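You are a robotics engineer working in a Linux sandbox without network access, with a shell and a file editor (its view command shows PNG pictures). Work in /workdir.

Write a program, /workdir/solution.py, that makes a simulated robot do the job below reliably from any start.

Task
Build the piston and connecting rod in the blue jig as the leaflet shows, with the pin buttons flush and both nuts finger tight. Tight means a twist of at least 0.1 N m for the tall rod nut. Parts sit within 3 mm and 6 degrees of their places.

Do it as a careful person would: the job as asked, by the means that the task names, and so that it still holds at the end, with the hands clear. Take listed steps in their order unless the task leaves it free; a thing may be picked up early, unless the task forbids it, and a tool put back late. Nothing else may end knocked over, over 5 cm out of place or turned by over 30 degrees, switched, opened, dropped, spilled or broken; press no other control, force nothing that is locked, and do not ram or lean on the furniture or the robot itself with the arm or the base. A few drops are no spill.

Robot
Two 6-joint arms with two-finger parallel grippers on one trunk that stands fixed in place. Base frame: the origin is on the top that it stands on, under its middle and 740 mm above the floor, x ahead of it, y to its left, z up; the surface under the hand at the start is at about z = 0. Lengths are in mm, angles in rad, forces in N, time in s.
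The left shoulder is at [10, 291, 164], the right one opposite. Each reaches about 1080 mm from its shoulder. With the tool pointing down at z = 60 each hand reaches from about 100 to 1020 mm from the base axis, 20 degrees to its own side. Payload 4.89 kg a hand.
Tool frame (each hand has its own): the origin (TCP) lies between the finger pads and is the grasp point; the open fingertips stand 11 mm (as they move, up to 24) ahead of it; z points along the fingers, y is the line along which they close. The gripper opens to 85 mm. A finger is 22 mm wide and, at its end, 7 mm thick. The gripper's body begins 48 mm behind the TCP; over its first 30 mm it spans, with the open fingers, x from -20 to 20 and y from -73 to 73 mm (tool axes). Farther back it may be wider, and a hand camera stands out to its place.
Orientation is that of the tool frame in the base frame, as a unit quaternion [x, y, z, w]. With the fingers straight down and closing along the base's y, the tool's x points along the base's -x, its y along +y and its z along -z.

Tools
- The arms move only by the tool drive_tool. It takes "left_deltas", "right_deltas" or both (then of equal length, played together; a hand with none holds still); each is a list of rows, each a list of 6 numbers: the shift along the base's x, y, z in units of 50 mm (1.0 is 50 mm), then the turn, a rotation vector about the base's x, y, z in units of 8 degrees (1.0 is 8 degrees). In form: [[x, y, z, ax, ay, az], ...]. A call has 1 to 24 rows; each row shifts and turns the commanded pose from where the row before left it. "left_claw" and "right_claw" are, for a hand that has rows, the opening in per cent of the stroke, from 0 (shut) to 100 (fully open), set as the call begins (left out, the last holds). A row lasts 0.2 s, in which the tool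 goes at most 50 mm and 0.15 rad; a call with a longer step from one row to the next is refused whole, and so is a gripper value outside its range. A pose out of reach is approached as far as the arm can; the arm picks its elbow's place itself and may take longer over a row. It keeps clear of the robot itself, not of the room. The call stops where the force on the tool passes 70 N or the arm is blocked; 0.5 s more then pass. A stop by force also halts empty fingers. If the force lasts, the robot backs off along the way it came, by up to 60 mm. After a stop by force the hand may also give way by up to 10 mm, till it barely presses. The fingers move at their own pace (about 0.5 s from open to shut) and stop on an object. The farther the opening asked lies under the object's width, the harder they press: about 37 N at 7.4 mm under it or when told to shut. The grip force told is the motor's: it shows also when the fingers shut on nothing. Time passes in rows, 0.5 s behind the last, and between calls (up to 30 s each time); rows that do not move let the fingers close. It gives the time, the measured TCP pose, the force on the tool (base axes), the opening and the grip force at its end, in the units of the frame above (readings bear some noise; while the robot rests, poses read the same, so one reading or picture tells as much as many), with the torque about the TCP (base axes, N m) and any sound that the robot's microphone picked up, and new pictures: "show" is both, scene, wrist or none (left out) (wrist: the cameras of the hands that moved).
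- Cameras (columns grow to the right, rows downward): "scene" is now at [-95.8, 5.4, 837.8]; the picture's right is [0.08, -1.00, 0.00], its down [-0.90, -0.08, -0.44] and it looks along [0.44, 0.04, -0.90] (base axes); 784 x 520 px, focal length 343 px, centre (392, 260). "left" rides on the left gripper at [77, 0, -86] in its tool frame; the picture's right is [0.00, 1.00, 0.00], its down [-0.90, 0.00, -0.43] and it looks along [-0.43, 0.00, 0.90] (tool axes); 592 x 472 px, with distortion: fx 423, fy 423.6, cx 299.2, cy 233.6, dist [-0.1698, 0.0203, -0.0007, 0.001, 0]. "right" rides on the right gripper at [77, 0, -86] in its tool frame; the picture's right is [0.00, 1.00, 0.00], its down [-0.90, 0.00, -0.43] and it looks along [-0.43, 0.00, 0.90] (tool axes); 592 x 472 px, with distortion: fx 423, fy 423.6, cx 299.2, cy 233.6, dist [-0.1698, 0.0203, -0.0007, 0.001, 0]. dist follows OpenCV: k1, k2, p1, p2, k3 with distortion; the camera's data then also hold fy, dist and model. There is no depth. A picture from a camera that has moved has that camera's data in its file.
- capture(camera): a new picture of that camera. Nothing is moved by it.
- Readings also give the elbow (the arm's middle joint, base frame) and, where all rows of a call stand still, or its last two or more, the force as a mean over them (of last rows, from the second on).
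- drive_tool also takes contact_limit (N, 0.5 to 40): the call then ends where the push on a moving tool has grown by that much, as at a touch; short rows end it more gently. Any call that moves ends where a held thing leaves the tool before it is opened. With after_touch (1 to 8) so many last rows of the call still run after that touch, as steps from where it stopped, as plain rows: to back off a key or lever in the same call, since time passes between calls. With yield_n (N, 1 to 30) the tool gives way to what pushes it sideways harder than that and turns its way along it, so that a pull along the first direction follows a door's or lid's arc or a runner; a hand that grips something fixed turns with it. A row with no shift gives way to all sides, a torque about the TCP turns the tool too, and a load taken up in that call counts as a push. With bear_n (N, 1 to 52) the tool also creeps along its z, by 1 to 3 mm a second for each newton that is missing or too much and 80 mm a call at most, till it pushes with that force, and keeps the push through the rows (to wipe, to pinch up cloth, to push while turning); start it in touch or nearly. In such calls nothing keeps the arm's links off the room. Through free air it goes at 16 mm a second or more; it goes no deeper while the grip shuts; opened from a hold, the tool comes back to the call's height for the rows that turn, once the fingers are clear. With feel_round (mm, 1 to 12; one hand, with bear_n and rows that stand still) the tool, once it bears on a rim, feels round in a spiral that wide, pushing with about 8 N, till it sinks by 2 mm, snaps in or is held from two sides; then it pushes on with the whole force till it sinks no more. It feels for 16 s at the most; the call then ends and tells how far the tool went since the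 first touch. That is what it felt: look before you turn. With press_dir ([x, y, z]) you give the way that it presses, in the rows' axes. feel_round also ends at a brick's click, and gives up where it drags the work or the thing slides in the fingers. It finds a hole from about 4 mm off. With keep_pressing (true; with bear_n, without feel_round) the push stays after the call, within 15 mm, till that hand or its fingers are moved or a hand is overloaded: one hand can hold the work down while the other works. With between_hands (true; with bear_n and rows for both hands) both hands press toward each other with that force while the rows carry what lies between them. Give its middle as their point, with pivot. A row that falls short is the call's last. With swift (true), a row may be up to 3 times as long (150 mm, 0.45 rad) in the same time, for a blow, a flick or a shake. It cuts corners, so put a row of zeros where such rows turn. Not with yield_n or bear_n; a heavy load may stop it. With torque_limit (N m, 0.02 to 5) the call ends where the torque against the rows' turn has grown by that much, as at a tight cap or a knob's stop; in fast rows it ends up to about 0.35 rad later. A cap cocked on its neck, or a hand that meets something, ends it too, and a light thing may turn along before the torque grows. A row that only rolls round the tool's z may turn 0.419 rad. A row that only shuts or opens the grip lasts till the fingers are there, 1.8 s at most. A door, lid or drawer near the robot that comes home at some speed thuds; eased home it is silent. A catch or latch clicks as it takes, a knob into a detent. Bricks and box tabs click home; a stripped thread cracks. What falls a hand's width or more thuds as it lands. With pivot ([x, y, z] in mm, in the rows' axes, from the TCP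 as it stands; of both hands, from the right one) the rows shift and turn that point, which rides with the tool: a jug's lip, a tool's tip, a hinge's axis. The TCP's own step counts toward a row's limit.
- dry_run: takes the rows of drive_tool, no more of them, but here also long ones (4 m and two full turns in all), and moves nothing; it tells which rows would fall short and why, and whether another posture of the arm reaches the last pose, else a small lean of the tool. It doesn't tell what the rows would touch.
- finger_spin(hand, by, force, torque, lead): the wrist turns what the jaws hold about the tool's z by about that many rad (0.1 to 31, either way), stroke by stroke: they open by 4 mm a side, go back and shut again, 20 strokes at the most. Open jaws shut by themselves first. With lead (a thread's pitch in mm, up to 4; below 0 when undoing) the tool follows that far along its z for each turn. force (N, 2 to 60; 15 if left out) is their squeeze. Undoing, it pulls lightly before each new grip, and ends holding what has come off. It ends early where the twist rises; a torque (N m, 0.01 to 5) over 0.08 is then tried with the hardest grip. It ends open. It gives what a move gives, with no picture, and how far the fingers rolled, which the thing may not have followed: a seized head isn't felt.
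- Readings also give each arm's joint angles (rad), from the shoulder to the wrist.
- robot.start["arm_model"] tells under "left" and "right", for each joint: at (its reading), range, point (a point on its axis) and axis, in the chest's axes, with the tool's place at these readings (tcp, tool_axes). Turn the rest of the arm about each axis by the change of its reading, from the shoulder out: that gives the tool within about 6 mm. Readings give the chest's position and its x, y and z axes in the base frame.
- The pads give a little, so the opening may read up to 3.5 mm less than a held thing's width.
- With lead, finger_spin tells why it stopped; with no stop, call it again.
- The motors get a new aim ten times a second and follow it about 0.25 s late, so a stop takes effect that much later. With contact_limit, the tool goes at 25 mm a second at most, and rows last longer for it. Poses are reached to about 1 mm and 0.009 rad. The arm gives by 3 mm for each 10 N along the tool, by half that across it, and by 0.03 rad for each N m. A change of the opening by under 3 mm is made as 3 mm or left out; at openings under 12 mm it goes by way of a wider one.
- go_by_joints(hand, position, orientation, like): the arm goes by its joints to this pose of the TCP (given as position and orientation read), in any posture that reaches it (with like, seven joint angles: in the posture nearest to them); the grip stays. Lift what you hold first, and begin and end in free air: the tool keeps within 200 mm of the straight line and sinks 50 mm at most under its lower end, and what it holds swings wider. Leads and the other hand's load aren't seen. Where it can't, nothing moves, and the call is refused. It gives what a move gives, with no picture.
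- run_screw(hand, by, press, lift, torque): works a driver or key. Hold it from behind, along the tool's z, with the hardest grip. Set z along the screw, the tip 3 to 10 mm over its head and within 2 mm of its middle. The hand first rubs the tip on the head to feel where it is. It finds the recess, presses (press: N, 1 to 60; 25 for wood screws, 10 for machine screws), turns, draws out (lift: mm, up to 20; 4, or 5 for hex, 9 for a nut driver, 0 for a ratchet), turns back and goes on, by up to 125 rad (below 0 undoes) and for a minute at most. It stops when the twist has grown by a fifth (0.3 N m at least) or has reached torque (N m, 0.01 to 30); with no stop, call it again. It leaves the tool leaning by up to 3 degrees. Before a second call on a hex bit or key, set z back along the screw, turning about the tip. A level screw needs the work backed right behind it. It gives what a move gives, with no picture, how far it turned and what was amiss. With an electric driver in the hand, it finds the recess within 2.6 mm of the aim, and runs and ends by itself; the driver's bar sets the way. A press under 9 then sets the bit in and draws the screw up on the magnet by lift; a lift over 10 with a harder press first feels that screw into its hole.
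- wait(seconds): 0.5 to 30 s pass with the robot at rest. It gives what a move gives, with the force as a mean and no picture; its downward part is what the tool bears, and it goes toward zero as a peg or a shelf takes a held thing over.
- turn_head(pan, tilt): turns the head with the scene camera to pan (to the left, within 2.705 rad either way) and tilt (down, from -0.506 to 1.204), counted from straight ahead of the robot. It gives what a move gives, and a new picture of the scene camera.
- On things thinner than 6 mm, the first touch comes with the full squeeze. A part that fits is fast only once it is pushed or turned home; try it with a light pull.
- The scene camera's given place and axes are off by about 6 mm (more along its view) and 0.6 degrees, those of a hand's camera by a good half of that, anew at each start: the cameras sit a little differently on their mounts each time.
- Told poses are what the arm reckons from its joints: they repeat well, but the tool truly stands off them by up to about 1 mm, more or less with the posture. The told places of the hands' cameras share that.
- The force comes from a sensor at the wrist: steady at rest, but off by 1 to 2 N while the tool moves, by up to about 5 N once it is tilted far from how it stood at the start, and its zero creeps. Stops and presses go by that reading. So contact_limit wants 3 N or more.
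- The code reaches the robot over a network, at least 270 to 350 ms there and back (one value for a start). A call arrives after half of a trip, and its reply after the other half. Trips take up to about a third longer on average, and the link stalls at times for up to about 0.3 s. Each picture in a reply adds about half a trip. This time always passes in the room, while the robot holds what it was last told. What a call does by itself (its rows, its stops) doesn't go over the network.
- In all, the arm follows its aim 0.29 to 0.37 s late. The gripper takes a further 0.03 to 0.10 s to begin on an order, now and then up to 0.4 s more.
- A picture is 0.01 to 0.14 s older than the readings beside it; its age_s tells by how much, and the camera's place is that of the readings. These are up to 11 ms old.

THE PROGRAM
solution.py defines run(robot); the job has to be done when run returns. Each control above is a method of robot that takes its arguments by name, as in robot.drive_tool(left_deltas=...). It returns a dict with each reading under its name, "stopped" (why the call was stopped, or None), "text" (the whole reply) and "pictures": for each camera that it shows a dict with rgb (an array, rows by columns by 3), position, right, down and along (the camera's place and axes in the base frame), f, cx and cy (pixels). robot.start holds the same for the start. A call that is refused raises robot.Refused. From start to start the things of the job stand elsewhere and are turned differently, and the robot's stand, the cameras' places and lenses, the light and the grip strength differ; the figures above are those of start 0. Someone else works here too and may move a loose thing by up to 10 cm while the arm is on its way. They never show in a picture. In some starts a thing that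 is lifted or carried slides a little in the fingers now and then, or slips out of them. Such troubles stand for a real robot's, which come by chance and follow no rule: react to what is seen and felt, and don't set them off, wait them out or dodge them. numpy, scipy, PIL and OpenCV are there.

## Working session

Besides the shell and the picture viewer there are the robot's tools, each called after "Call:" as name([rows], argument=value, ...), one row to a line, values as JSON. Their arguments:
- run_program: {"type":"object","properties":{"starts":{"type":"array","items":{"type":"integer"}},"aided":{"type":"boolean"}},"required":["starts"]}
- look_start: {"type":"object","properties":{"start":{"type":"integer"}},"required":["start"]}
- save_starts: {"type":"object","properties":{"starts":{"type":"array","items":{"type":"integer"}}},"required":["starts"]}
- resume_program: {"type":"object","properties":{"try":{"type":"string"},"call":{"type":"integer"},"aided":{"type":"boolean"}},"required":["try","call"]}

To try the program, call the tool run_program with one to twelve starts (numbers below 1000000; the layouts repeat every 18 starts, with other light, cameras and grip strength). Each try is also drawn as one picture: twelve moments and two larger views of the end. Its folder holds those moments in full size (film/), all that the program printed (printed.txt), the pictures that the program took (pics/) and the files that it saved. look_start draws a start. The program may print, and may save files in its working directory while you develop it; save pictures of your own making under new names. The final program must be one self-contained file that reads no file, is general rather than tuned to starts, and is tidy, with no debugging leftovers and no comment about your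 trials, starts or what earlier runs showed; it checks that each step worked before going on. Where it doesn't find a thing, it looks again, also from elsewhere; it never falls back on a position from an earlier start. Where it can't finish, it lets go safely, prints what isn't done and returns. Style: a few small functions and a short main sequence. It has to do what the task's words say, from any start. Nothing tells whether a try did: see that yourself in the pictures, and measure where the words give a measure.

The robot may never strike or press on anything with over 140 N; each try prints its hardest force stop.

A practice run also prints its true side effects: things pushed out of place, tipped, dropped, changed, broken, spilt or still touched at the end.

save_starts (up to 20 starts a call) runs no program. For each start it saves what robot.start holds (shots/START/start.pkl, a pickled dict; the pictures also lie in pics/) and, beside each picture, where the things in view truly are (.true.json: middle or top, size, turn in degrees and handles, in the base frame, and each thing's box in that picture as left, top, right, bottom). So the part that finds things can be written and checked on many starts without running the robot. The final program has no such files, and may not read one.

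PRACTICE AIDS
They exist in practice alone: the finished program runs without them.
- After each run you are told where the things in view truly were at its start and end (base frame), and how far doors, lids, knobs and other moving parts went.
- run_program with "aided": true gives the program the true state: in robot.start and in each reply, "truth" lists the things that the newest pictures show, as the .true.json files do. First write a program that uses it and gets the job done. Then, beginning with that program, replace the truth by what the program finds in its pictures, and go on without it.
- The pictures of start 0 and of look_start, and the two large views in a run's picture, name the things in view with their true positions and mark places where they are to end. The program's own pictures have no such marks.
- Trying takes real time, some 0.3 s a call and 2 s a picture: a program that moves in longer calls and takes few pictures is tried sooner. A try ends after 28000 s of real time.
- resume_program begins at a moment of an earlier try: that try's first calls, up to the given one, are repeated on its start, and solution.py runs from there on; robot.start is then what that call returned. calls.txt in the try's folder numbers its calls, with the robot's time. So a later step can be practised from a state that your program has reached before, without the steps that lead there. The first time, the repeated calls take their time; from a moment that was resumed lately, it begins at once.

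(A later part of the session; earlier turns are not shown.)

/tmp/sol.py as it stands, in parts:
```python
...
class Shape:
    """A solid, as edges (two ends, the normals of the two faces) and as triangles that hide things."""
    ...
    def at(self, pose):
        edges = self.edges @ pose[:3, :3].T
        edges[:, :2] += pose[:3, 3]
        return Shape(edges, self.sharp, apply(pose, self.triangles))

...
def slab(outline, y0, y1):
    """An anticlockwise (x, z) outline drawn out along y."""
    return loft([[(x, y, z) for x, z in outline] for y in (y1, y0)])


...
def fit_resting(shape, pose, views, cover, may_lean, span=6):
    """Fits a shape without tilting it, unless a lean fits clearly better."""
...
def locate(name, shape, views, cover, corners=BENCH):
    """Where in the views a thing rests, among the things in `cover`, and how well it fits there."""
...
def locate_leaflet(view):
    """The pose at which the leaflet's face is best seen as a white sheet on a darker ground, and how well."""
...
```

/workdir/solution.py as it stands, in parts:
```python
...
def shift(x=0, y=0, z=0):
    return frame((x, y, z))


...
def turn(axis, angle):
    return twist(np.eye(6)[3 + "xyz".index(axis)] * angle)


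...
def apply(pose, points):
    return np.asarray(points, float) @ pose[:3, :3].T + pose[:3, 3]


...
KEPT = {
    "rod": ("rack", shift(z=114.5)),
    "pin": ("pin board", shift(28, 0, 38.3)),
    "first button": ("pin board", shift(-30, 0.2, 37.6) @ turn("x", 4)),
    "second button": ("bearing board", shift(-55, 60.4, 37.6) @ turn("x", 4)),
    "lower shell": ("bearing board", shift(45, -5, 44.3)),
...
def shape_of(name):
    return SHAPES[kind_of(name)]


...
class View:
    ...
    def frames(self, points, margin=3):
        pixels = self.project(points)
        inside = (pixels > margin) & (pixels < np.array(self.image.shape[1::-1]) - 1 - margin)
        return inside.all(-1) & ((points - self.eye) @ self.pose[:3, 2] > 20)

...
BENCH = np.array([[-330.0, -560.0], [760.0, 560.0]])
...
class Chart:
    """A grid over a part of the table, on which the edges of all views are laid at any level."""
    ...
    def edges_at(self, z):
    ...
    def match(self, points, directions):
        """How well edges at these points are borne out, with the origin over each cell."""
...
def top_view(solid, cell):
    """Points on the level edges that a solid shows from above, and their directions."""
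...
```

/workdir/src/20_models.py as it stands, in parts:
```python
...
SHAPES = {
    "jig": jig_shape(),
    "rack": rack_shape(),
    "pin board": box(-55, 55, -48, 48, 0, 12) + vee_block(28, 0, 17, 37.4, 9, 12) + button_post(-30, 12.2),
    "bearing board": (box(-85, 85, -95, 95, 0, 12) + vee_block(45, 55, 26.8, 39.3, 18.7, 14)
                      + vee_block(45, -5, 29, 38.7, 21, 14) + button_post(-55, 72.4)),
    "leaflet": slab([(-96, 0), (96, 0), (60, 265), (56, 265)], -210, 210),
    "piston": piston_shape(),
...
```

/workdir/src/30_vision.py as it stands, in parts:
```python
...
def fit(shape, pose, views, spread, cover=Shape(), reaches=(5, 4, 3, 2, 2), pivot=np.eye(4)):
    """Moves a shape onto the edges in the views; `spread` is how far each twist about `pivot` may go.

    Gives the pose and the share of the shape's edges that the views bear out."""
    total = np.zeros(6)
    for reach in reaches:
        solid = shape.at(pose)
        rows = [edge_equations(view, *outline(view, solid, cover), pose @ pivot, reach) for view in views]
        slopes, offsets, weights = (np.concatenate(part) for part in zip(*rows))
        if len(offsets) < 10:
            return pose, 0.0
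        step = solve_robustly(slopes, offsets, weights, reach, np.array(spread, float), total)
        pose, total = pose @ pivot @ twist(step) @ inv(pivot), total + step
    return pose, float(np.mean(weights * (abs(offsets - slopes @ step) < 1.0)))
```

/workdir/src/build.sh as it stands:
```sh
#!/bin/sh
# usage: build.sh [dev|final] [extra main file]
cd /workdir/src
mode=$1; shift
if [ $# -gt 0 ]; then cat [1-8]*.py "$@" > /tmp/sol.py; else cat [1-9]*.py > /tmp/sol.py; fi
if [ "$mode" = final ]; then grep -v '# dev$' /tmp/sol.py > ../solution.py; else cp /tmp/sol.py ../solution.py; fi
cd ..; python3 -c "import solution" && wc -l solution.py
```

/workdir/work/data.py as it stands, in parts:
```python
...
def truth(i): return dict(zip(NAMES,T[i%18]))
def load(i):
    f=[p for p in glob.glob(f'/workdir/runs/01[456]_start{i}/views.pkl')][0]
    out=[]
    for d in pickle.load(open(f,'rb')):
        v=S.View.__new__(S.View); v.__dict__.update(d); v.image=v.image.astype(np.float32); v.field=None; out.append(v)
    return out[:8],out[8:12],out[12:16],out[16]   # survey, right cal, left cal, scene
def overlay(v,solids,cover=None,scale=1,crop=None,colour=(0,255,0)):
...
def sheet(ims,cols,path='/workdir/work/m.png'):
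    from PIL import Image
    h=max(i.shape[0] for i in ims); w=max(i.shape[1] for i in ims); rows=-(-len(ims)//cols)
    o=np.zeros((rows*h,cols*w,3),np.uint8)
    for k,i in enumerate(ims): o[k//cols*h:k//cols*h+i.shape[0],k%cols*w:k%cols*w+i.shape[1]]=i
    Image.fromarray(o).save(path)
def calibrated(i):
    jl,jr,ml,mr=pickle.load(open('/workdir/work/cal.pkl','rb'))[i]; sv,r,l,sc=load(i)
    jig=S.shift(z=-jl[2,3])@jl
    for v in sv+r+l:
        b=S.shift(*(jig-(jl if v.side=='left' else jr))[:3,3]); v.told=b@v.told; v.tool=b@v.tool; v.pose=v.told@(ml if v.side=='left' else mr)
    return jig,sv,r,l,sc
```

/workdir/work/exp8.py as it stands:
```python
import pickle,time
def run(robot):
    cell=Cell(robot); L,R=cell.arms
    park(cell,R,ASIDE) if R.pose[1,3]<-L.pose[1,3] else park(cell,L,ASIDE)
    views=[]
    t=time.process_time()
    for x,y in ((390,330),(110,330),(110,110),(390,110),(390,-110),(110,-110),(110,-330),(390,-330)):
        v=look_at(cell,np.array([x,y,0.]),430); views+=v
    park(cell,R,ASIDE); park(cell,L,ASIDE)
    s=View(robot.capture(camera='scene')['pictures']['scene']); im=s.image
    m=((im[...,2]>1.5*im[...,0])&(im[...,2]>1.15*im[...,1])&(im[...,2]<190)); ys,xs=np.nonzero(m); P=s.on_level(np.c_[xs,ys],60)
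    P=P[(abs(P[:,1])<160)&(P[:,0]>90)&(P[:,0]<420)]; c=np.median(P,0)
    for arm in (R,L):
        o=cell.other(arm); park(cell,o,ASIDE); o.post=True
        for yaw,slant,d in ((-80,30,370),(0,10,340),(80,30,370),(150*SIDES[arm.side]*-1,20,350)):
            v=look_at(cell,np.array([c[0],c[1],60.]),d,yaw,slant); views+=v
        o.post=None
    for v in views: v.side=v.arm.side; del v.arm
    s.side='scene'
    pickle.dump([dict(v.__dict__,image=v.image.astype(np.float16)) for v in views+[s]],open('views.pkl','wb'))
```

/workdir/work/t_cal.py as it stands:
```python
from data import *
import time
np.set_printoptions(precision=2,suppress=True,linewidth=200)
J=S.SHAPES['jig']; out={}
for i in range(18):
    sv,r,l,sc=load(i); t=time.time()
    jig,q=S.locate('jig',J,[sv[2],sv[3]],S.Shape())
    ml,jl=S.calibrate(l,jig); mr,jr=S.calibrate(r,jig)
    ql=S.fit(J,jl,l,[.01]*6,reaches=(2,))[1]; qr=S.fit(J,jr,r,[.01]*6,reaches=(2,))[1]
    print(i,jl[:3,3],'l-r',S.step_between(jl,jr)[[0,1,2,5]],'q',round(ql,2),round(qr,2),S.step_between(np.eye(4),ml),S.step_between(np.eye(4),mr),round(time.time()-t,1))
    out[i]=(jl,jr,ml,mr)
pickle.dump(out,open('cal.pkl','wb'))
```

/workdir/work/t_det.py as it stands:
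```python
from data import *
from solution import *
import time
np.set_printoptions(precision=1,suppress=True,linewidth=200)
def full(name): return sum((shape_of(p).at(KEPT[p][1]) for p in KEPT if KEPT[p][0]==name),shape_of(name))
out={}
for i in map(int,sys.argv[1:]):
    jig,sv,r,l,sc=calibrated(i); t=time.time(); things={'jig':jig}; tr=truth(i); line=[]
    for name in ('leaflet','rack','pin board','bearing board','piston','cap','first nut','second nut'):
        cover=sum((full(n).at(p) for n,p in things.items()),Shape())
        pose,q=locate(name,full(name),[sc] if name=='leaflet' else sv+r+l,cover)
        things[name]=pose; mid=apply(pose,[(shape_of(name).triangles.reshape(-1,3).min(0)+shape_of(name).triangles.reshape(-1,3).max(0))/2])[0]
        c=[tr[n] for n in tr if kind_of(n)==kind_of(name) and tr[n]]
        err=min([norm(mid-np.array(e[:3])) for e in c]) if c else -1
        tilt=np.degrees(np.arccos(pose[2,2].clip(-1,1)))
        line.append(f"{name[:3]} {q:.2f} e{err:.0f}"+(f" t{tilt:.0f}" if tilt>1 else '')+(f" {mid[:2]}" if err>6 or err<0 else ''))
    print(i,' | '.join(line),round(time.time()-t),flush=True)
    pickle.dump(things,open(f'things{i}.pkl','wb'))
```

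```bash
cd /workdir; python3 - <<'E'
p='/workdir/src/20_models.py'; s=open(p).read()
s=s.replace("slab([(-96, 0), (96, 0), (60, 265), (56, 265)], -210, 210)","slab([(-96, 4), (80, 4), (60, 269), (56, 269)], -210, 210)"); open(p,'w').write(s)
p='/workdir/src/30_vision.py'; s=open(p).read()
s=s.replace("return pose, float(np.mean(weights * (abs(offsets - slopes @ step) < 1.0)))","return pose, weights[abs(offsets - slopes @ step) < 1].sum() / (len(weights) + 10)"); open(p,'w').write(s)
p='/workdir/work/t_cal.py'; s=open(p).read()
s=s.replace("    jig,q=S.locate('jig',J,[sv[2],sv[3]],S.Shape())","    lf=S.locate_leaflet(sc)[0]; jig,q=S.locate('jig',J,[sv[2],sv[3]],S.SHAPES['leaflet'].at(lf)); print(round(q,2),end=' ')"); open(p,'w').write(s)
p='/workdir/work/t_det.py'; s=open(p).read()
s=s.replace("        pose,q=locate(name,full(name),[sc] if name=='leaflet' else sv+r+l,cover)","        pose,q=fit_resting(SHAPES[name],locate_leaflet(sc)[0],sv+r+l,Shape(),False,20) if name=='leaflet' else locate(name,full(name),sv+r+l,cover)").replace("err>6 or err<0","err>6 and name!='leaflet'"); open(p,'w').write(s)
E
src/build.sh dev /workdir/work/exp8.py; cd work; export OMP_NUM_THREADS=1 OPENBLAS_NUM_THREADS=1; python3 t_cal.py | cut -c1-72 | sed -n '7,9p'; (python3 t_det.py 0 1 2 3 4 5 6 7 8 > a.txt 2>&1 & python3 t_det.py 9 10 11 12 13 14 15 16 17 > b.txt 2>&1; wait); cat a.txt b.txt
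```

```text
987 solution.py
0.2 6 [220.83 115.66  -2.11] l-r [4.57 1.57 0.05 1.76] q 0.2 0.19 [ 0.81
0.53 7 [271.46 -19.33  -0.55] l-r [ 0.1  -1.63 -0.34  0.11] q 0.79 0.72 
0.26 8 [ 187.34 -166.33   -1.57] l-r [2.57 1.36 1.94 0.3 ] q 0.24 0.24 [
0 lea 0.90 e9 | rac 0.75 e1 | pin 0.74 e0 | bea 0.80 e1 | pis 0.85 e1 | cap 0.78 e2 | fir 0.83 e1 | sec 0.76 e1 32
1 lea 0.87 e-1 | rac 0.64 e3 | pin 0.73 e2 | bea 0.77 e3 | pis 0.84 e2 | cap 0.74 e3 | fir 0.90 e2 | sec 0.45 e5 t98 28
2 lea 0.80 e-1 | rac 0.72 e1 | pin 0.71 e2 | bea 0.44 e4 | pis 0.85 e2 | cap 0.61 e1 | fir 0.84 e1 | sec 0.82 e1 26
3 lea 0.94 e9 | rac 0.22 e204 [181.8 266.9] | pin 0.36 e531 [ 276.6 -266. ] | bea 0.17 e39 [ 339.1 -326.3] | pis 0.81 e2 t180 | cap 0.81 e2 | fir 0.77 e234 [ 183.9 -394.6] | sec 0.30 e66 t98 [ 356.2 -385.9] 25
4 lea 0.53 e4 | rac 0.75 e1 | pin 0.74 e2 | bea 0.79 e1 | pis 0.85 e1 | cap 0.78 e1 | fir 0.88 e1 | sec 0.87 e1 33
5 lea 0.78 e8 | rac 0.77 e1 | pin 0.71 e2 | bea 0.61 e1 | pis 0.86 e1 | cap 0.60 e1 t90 | fir 0.79 e1 | sec 0.75 e2 25
6 lea 0.49 e9 | rac 0.23 e471 [ 365.3 -333.4] | pin 0.51 e1 | bea 0.20 e64 [ 247.8 -290.6] | pis 0.60 e5 | cap 0.19 e309 [276.2  31. ] | fir 0.60 e1 | sec 0.23 e196 t98 [212.1 -74.3] 26
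7 lea 0.86 e10 | rac 0.72 e1 | pin 0.78 e2 | bea 0.71 e1 | pis 0.84 e1 | cap 0.70 e3 t9 | fir 0.78 e1 | sec 0.77 e1 30
8 lea 0.82 e10 | rac 0.38 e6 | pin 0.70 e2 | bea 0.14 e198 [180.   -1.5] | pis 0.76 e2 | cap 0.18 e122 [  94.7 -164.3] | fir 0.66 e2 | sec 0.35 e258 [276.6  83.4] 24
9 lea 0.89 e8 | rac 0.76 e1 | pin 0.71 e2 | bea 0.66 e2 | pis 0.87 e1 | cap 0.67 e1 | fir 0.83 e1 | sec 0.79 e1 29
10 lea 0.92 e9 | rac 0.76 e1 | pin 0.78 e2 | bea 0.72 e0 | pis 0.89 e1 | cap 0.80 e1 | fir 0.84 e0 | sec 0.79 e0 28
11 lea 0.93 e10 | rac 0.80 e1 | pin 0.86 e2 | bea 0.44 e3 | pis 0.85 e1 | cap 0.84 e1 t8 | fir 0.93 e1 | sec 0.90 e1 22
12 lea 0.89 e9 | rac 0.73 e1 | pin 0.73 e2 | bea 0.67 e1 | pis 0.79 e2 | cap 0.74 e1 | fir 0.82 e2 | sec 0.47 e2 t98 26
13 lea 0.89 e9 | rac 0.77 e1 | pin 0.78 e3 | bea 0.72 e1 | pis 0.81 e1 | cap 0.76 e1 | fir 0.90 e1 | sec 0.88 e1 30
14 lea 0.85 e11 | rac 0.45 e2 | pin 0.79 e2 | bea 0.70 e2 | pis 0.82 e1 | cap 0.55 e1 t90 | fir 0.76 e1 | sec 0.68 e3 29
15 lea 0.73 e8 | rac 0.66 e4 | pin 0.64 e4 | bea 0.70 e4 | pis 0.76 e3 | cap 0.72 e3 | fir 0.85 e4 | sec 0.41 e2 t98 23
16 lea 0.94 e11 | rac 0.74 e2 | pin 0.71 e2 | bea 0.78 e2 | pis 0.90 e2 | cap 0.71 e2 | fir 0.86 e2 | sec 0.80 e2 28
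17 lea 0.61 e6 | rac 0.76 e1 | pin 0.62 e2 | bea 0.82 e2 | pis 0.86 e2 | cap 0.77 e2 | fir 0.83 e2 | sec 0.80 e2 27
```

```bash
cd /workdir; cat src/35_search.py | sed -n 20,140p
```

```text
FLAT, LEANING = (5, 5, 1, 0.01, 0.01, 8), (5, 5, 4, 8, 8, 8)
FIXTURES = ("jig", "leaflet", "rack", "pin board", "bearing board")
FEET = sum((lathe([(radius, 0), (radius, 100)]).at(shift(x, y)) for x, y, radius in
            ((0, 0, 50), (60, 420, 95), (60, -420, 95))), Shape())
BENCH = np.array([[-330.0, -560.0], [760.0, 560.0]])


def resting(shape, attitude):
    """The pose of a shape that lies in this attitude on z = 0, with its middle over the origin."""
    points = apply(attitude, shape.triangles.reshape(-1, 3))
    return shift(*-(points.min(0) + points.max(0))[:2] / 2, -points[:, 2].min()) @ attitude


def edge_field(view):
    """A view's edges on a map of the table round the camera's foot: doubled direction times clarity; sight."""
    coarse = np.mgrid[-395:396:10, -395:396:10, 0:1].T[0] * view.eye[2] / 300 + view.eye * (1, 1, 0)
    points = coarse.reshape(-1, 3)
    seen = (view.frames(points) & ~hidden(view.eye, points, view.blind)).reshape(80, 80, 1)
    fine = cv2.resize(np.dstack([view.project(coarse), seen]).astype(np.float32), (800, 800))
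    picture, seen = view.sample(fine[..., :2]), fine[..., 2] > 0.95
    gx, gy = (cv2.Sobel(picture, cv2.CV_32F, *axis, scale=1 / 8) for axis in ((1, 0), (0, 1)))
    cosine, sine = (gx * gx - gy * gy).sum(2), (2 * gx * gy).sum(2)
    power = np.hypot(cosine, sine) + 1e-6
    clarity = np.clip((np.sqrt(power) - 2) / 7, 0, 1) * seen / power
    return (127 * np.dstack([cosine * clarity, sine * clarity, seen])).astype(np.int8)


def height_map(solid):
    """Gives a function that tells how high the solid stands over points of the table."""
    top = np.zeros((np.ptp(BENCH, axis=0)[::-1] / 2).astype(int), np.float32)
    for corners in solid.triangles[np.argsort(solid.triangles[..., 2].max(1))]:
        cv2.fillConvexPoly(top, np.round((corners[:, :2] - BENCH[0]) / 2).astype(np.int32), corners[:, 2].max())

    def height_at(points):
        cells = np.clip(np.round((points[..., :2] - BENCH[0]) / 2).astype(int), 0, np.array(top.shape[::-1]) - 1)
        return top[cells[..., 1], cells[..., 0]]
    return height_at


class Chart:
    """A grid over a part of the table, on which the edges of all views are laid at any level."""

    def __init__(self, views, corners, cell):
        self.origin, self.cell = corners[0], cell
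        self.size = tuple(int(n) for n in (corners[1] - corners[0]) / cell)
        self.fields, self.levels = [], {}
        for view in views:
            view.field = edge_field(view) if view.field is None else view.field
            side = int(800 / max(300 * cell / view.eye[2], 1))
            field = cv2.resize(view.field.astype(np.float32) / 127, (side, side), interpolation=cv2.INTER_AREA)
            field = cv2.GaussianBlur(field, (0, 0), 0.4 if side == 800 else 0.7)
            field[..., :2] /= np.maximum(np.hypot(field[..., :1], field[..., 1:2]), min(side / 640, 1))
            self.fields.append((view.eye, field))

    def edges_at(self, z):
        if z not in self.levels:
            total = np.zeros(self.size[::-1] + (3,), np.float32)
            for eye, field in self.fields:
                scale = len(field) * 0.375 / max(eye[2] - z, 1)
                onto = np.c_[np.eye(2) * scale * self.cell, (self.origin - eye[:2]) * scale + (len(field) - 1) / 2]
                total += cv2.warpAffine(field, onto, self.size, flags=cv2.INTER_LINEAR | cv2.WARP_INVERSE_MAP)
            self.levels[z] = [np.pad(total[..., k] / (total[..., 2] + 0.4), 40) for k in (0, 1)]
        return self.levels[z]

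    def match(self, points, directions):
        """How well edges at these points are borne out, with the origin over each cell."""
        score = np.zeros(self.size[::-1], np.float32)
        for point, angle in zip(points, 2 * np.arctan2(directions[:, 1], directions[:, 0])):
            x, y = np.round(point[:2] / self.cell).astype(int) + 40
            level = round(point[2] / (2 * self.cell)) * 2 * self.cell
            for edges, share in zip(self.edges_at(level), (-np.cos(angle), -np.sin(angle))):
                cv2.scaleAdd(edges[y:y + self.size[1], x:x + self.size[0]], share / len(points), score, score)
        return score


def top_view(solid, cell):
    """Points on the level edges that a solid shows from above, and their directions."""
    above = View(dict(rgb=np.zeros((200, 200)), position=(0, 0, 3000), right=(1, 0, 0), down=(0, -1, 0),
                      along=(0, 0, -1), f=3000 / cell, cx=100, cy=100))
    points, directions = outline(above, solid, gap=1.2)
    level = np.flatnonzero(abs(directions[:, 2]) < 0.5)
    level = level[::1 + len(level) // 70]
    return points[level], directions[level]


def likely_poses(shape, rests, floors, views, ground, corners):
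    """The poses at which a resting shape fits the views' edges best, where the ground leaves room for it.

    Each comes with a handicap, which is for lying in an unusual way."""
    radius = norm(np.ptp(shape.triangles, axis=(0, 1))[:2]) / 2
    chart = Chart(views, corners, np.clip(radius / 14, 1.5, 8))
    top, found = ground(chart.origin + chart.cell * np.indices(chart.size).T), []
    for (attitude, period), floor in product(rests, floors):
        room = cv2.erode(abs(top - floor), np.ones((3, 3))) < 4
        if not room.any():
            continue
        rest, handicap = shift(z=floor) @ resting(shape, attitude), 0.1 * (attitude is not rests[0][0])
        points, directions = top_view(shape.at(rest), chart.cell)
        turns = [turn("z", yaw) for yaw in np.arange(0, period, np.degrees(1.8 * chart.cell / radius))]
        best, which = np.zeros_like(top), np.zeros(top.shape, int)
        for index, turned in enumerate(turns):
            score = chart.match(apply(turned, points), apply(turned, directions))
            which[score > best], best = index, np.maximum(best, score)
        best *= room
        for _ in range(3):
            _, score, _, cell = cv2.minMaxLoc(best)
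            place = shift(*chart.origin + chart.cell * np.array(cell)) @ turns[which[cell[::-1]]]
            found.append((score - handicap / 2, place @ rest, handicap))
            cv2.circle(best, cell, 6, 0, -1)
    return [entry[1:] for entry in sorted(found, key=lambda entry: -entry[0])[:6] if entry[0] > 0.05]


def fit_resting(shape, pose, views, cover, may_lean, span=6):
    """Fits a shape without tilting it, unless a lean fits clearly better."""
    pose = slid(shape, pose, views, cover, np.eye(3)[:2], span)
    pivot = frame(shape.triangles.mean((0, 1)), pose[:3, :3].T)
    flat = fit(shape, pose, views, FLAT, cover, pivot=pivot)
    leaning = fit(shape, flat[0], views, LEANING, cover, (6, 5, 4, 3, 2, 2), pivot) if may_lean else flat
    return leaning if leaning[1] > flat[1] + 0.07 else flat
```

```bash
cd /workdir/work; export OMP_NUM_THREADS=1 OPENBLAS_NUM_THREADS=1; cat > t_dbg.py <<'E'
from data import *
from solution import *
np.set_printoptions(precision=1,suppress=True,linewidth=200)
def full(name): return sum((shape_of(p).at(KEPT[p][1]) for p in KEPT if KEPT[p][0]==name),shape_of(name))
ims=[]
for i,name in ((6,'jig'),(3,'rack')):
    if name=='jig': sv,r,l,sc=load(i); views=[sv[2],sv[3]]
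    else: jig,sv,r,l,sc=calibrated(i); views=sv+r+l
    shape=full(name); radius=norm(np.ptp(shape.triangles,axis=(0,1))[:2])/2
    ch=Chart(views,BENCH,np.clip(radius/14,1.5,8)); pts,dirs=top_view(shape,ch.cell)
    print(name,ch.cell,len(pts),np.unique(np.round(pts[:,2]/(2*ch.cell))*2*ch.cell,return_counts=True))
    best=np.max([ch.match(apply(turn('z',a),pts),apply(turn('z',a),dirs)) for a in np.arange(0,180,7.4)],0)
    print(best.max(),ch.origin+ch.cell*np.array(cv2.minMaxLoc(best)[3]))
    for m in (best*3,np.hypot(*ch.edges_at(0.0))[40:-40,40:-40]):
        ims.append(cv2.resize(np.dstack([np.clip(m*255,0,255).astype(np.uint8)]*3),(600,616),interpolation=cv2.INTER_NEAREST))
sheet(ims,4)
E
python3 t_dbg.py
```

```text
jig 6.4375334356175475 68 (array([ 12.9,  38.6, 115.9, 128.8, 141.6]), array([24, 25,  3,  4, 12]))
0.42156464 [275.1 -19.2]
rack 4.437778447716876 58 (array([  8.9,  97.6, 115.4, 142. , 150.9]), array([19, 26,  9,  2,  2]))
0.21182291 [ 353.4 -360.3]
```

View /workdir/work/m.png

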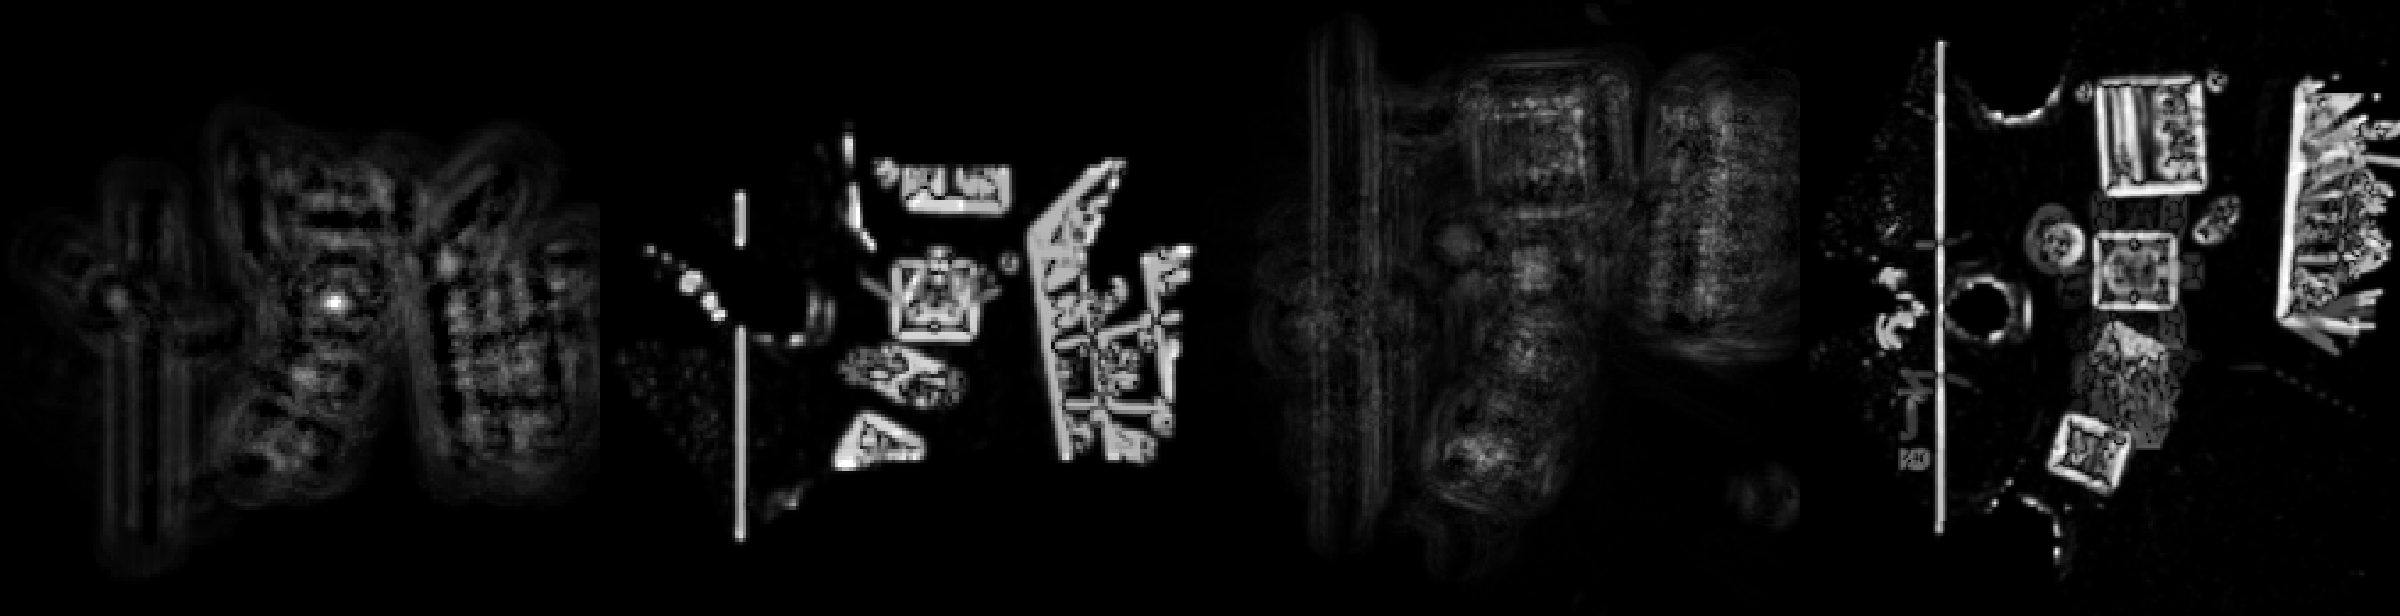

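```bash
cd /workdir/work; export OMP_NUM_THREADS=1 OPENBLAS_NUM_THREADS=1; cat > t_dbg.py <<'E'
from data import *
from solution import *
np.set_printoptions(precision=2,suppress=True,linewidth=200)
def full(name): return sum((shape_of(p).at(KEPT[p][1]) for p in KEPT if KEPT[p][0]==name),shape_of(name))
jig,sv,r,l,sc=calibrated(3); views=sv+r+l; t=truth(3)['rack']; P=shift(t[0],t[1])@turn('z',t[3]+90)
shape=full('rack'); ims=[]
for v in views:
    if v.frames(P[:3,3]+(0,0,50)): ims.append(overlay(v,[shape.at(P)],scale=1.5,crop=(P[:3,3]+(0,0,60),110)))
sheet(ims,6)
print(fit_resting(shape,P,views,Shape(),False))
for cell in (4.4,3,2):
    ch=Chart(views,np.array([P[:2,3]-60,P[:2,3]+60]),cell); pts,dirs=top_view(shape,cell)
    print(cell,[round(float(ch.match(apply(turn('z',a),pts),apply(turn('z',a),dirs)).max()),2) for a in t[3]+90+np.arange(-8,9,2)])
E
python3 t_dbg.py
```

```text
(array([[  0.88,  -0.48,  -0.  , 263.23],
       [  0.48,   0.88,   0.  ,  78.98],
       [  0.  ,  -0.  ,   1.  ,   0.12],
       [  0.  ,   0.  ,   0.  ,   1.  ]]), np.float64(0.7554829652273433))
4.4 [0.13, 0.17, 0.21, 0.23, 0.24, 0.24, 0.23, 0.21, 0.17]
3 [0.16, 0.16, 0.19, 0.27, 0.29, 0.3, 0.27, 0.21, 0.18]
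2 [0.15, 0.19, 0.24, 0.29, 0.29, 0.28, 0.2, 0.19, 0.17]
```

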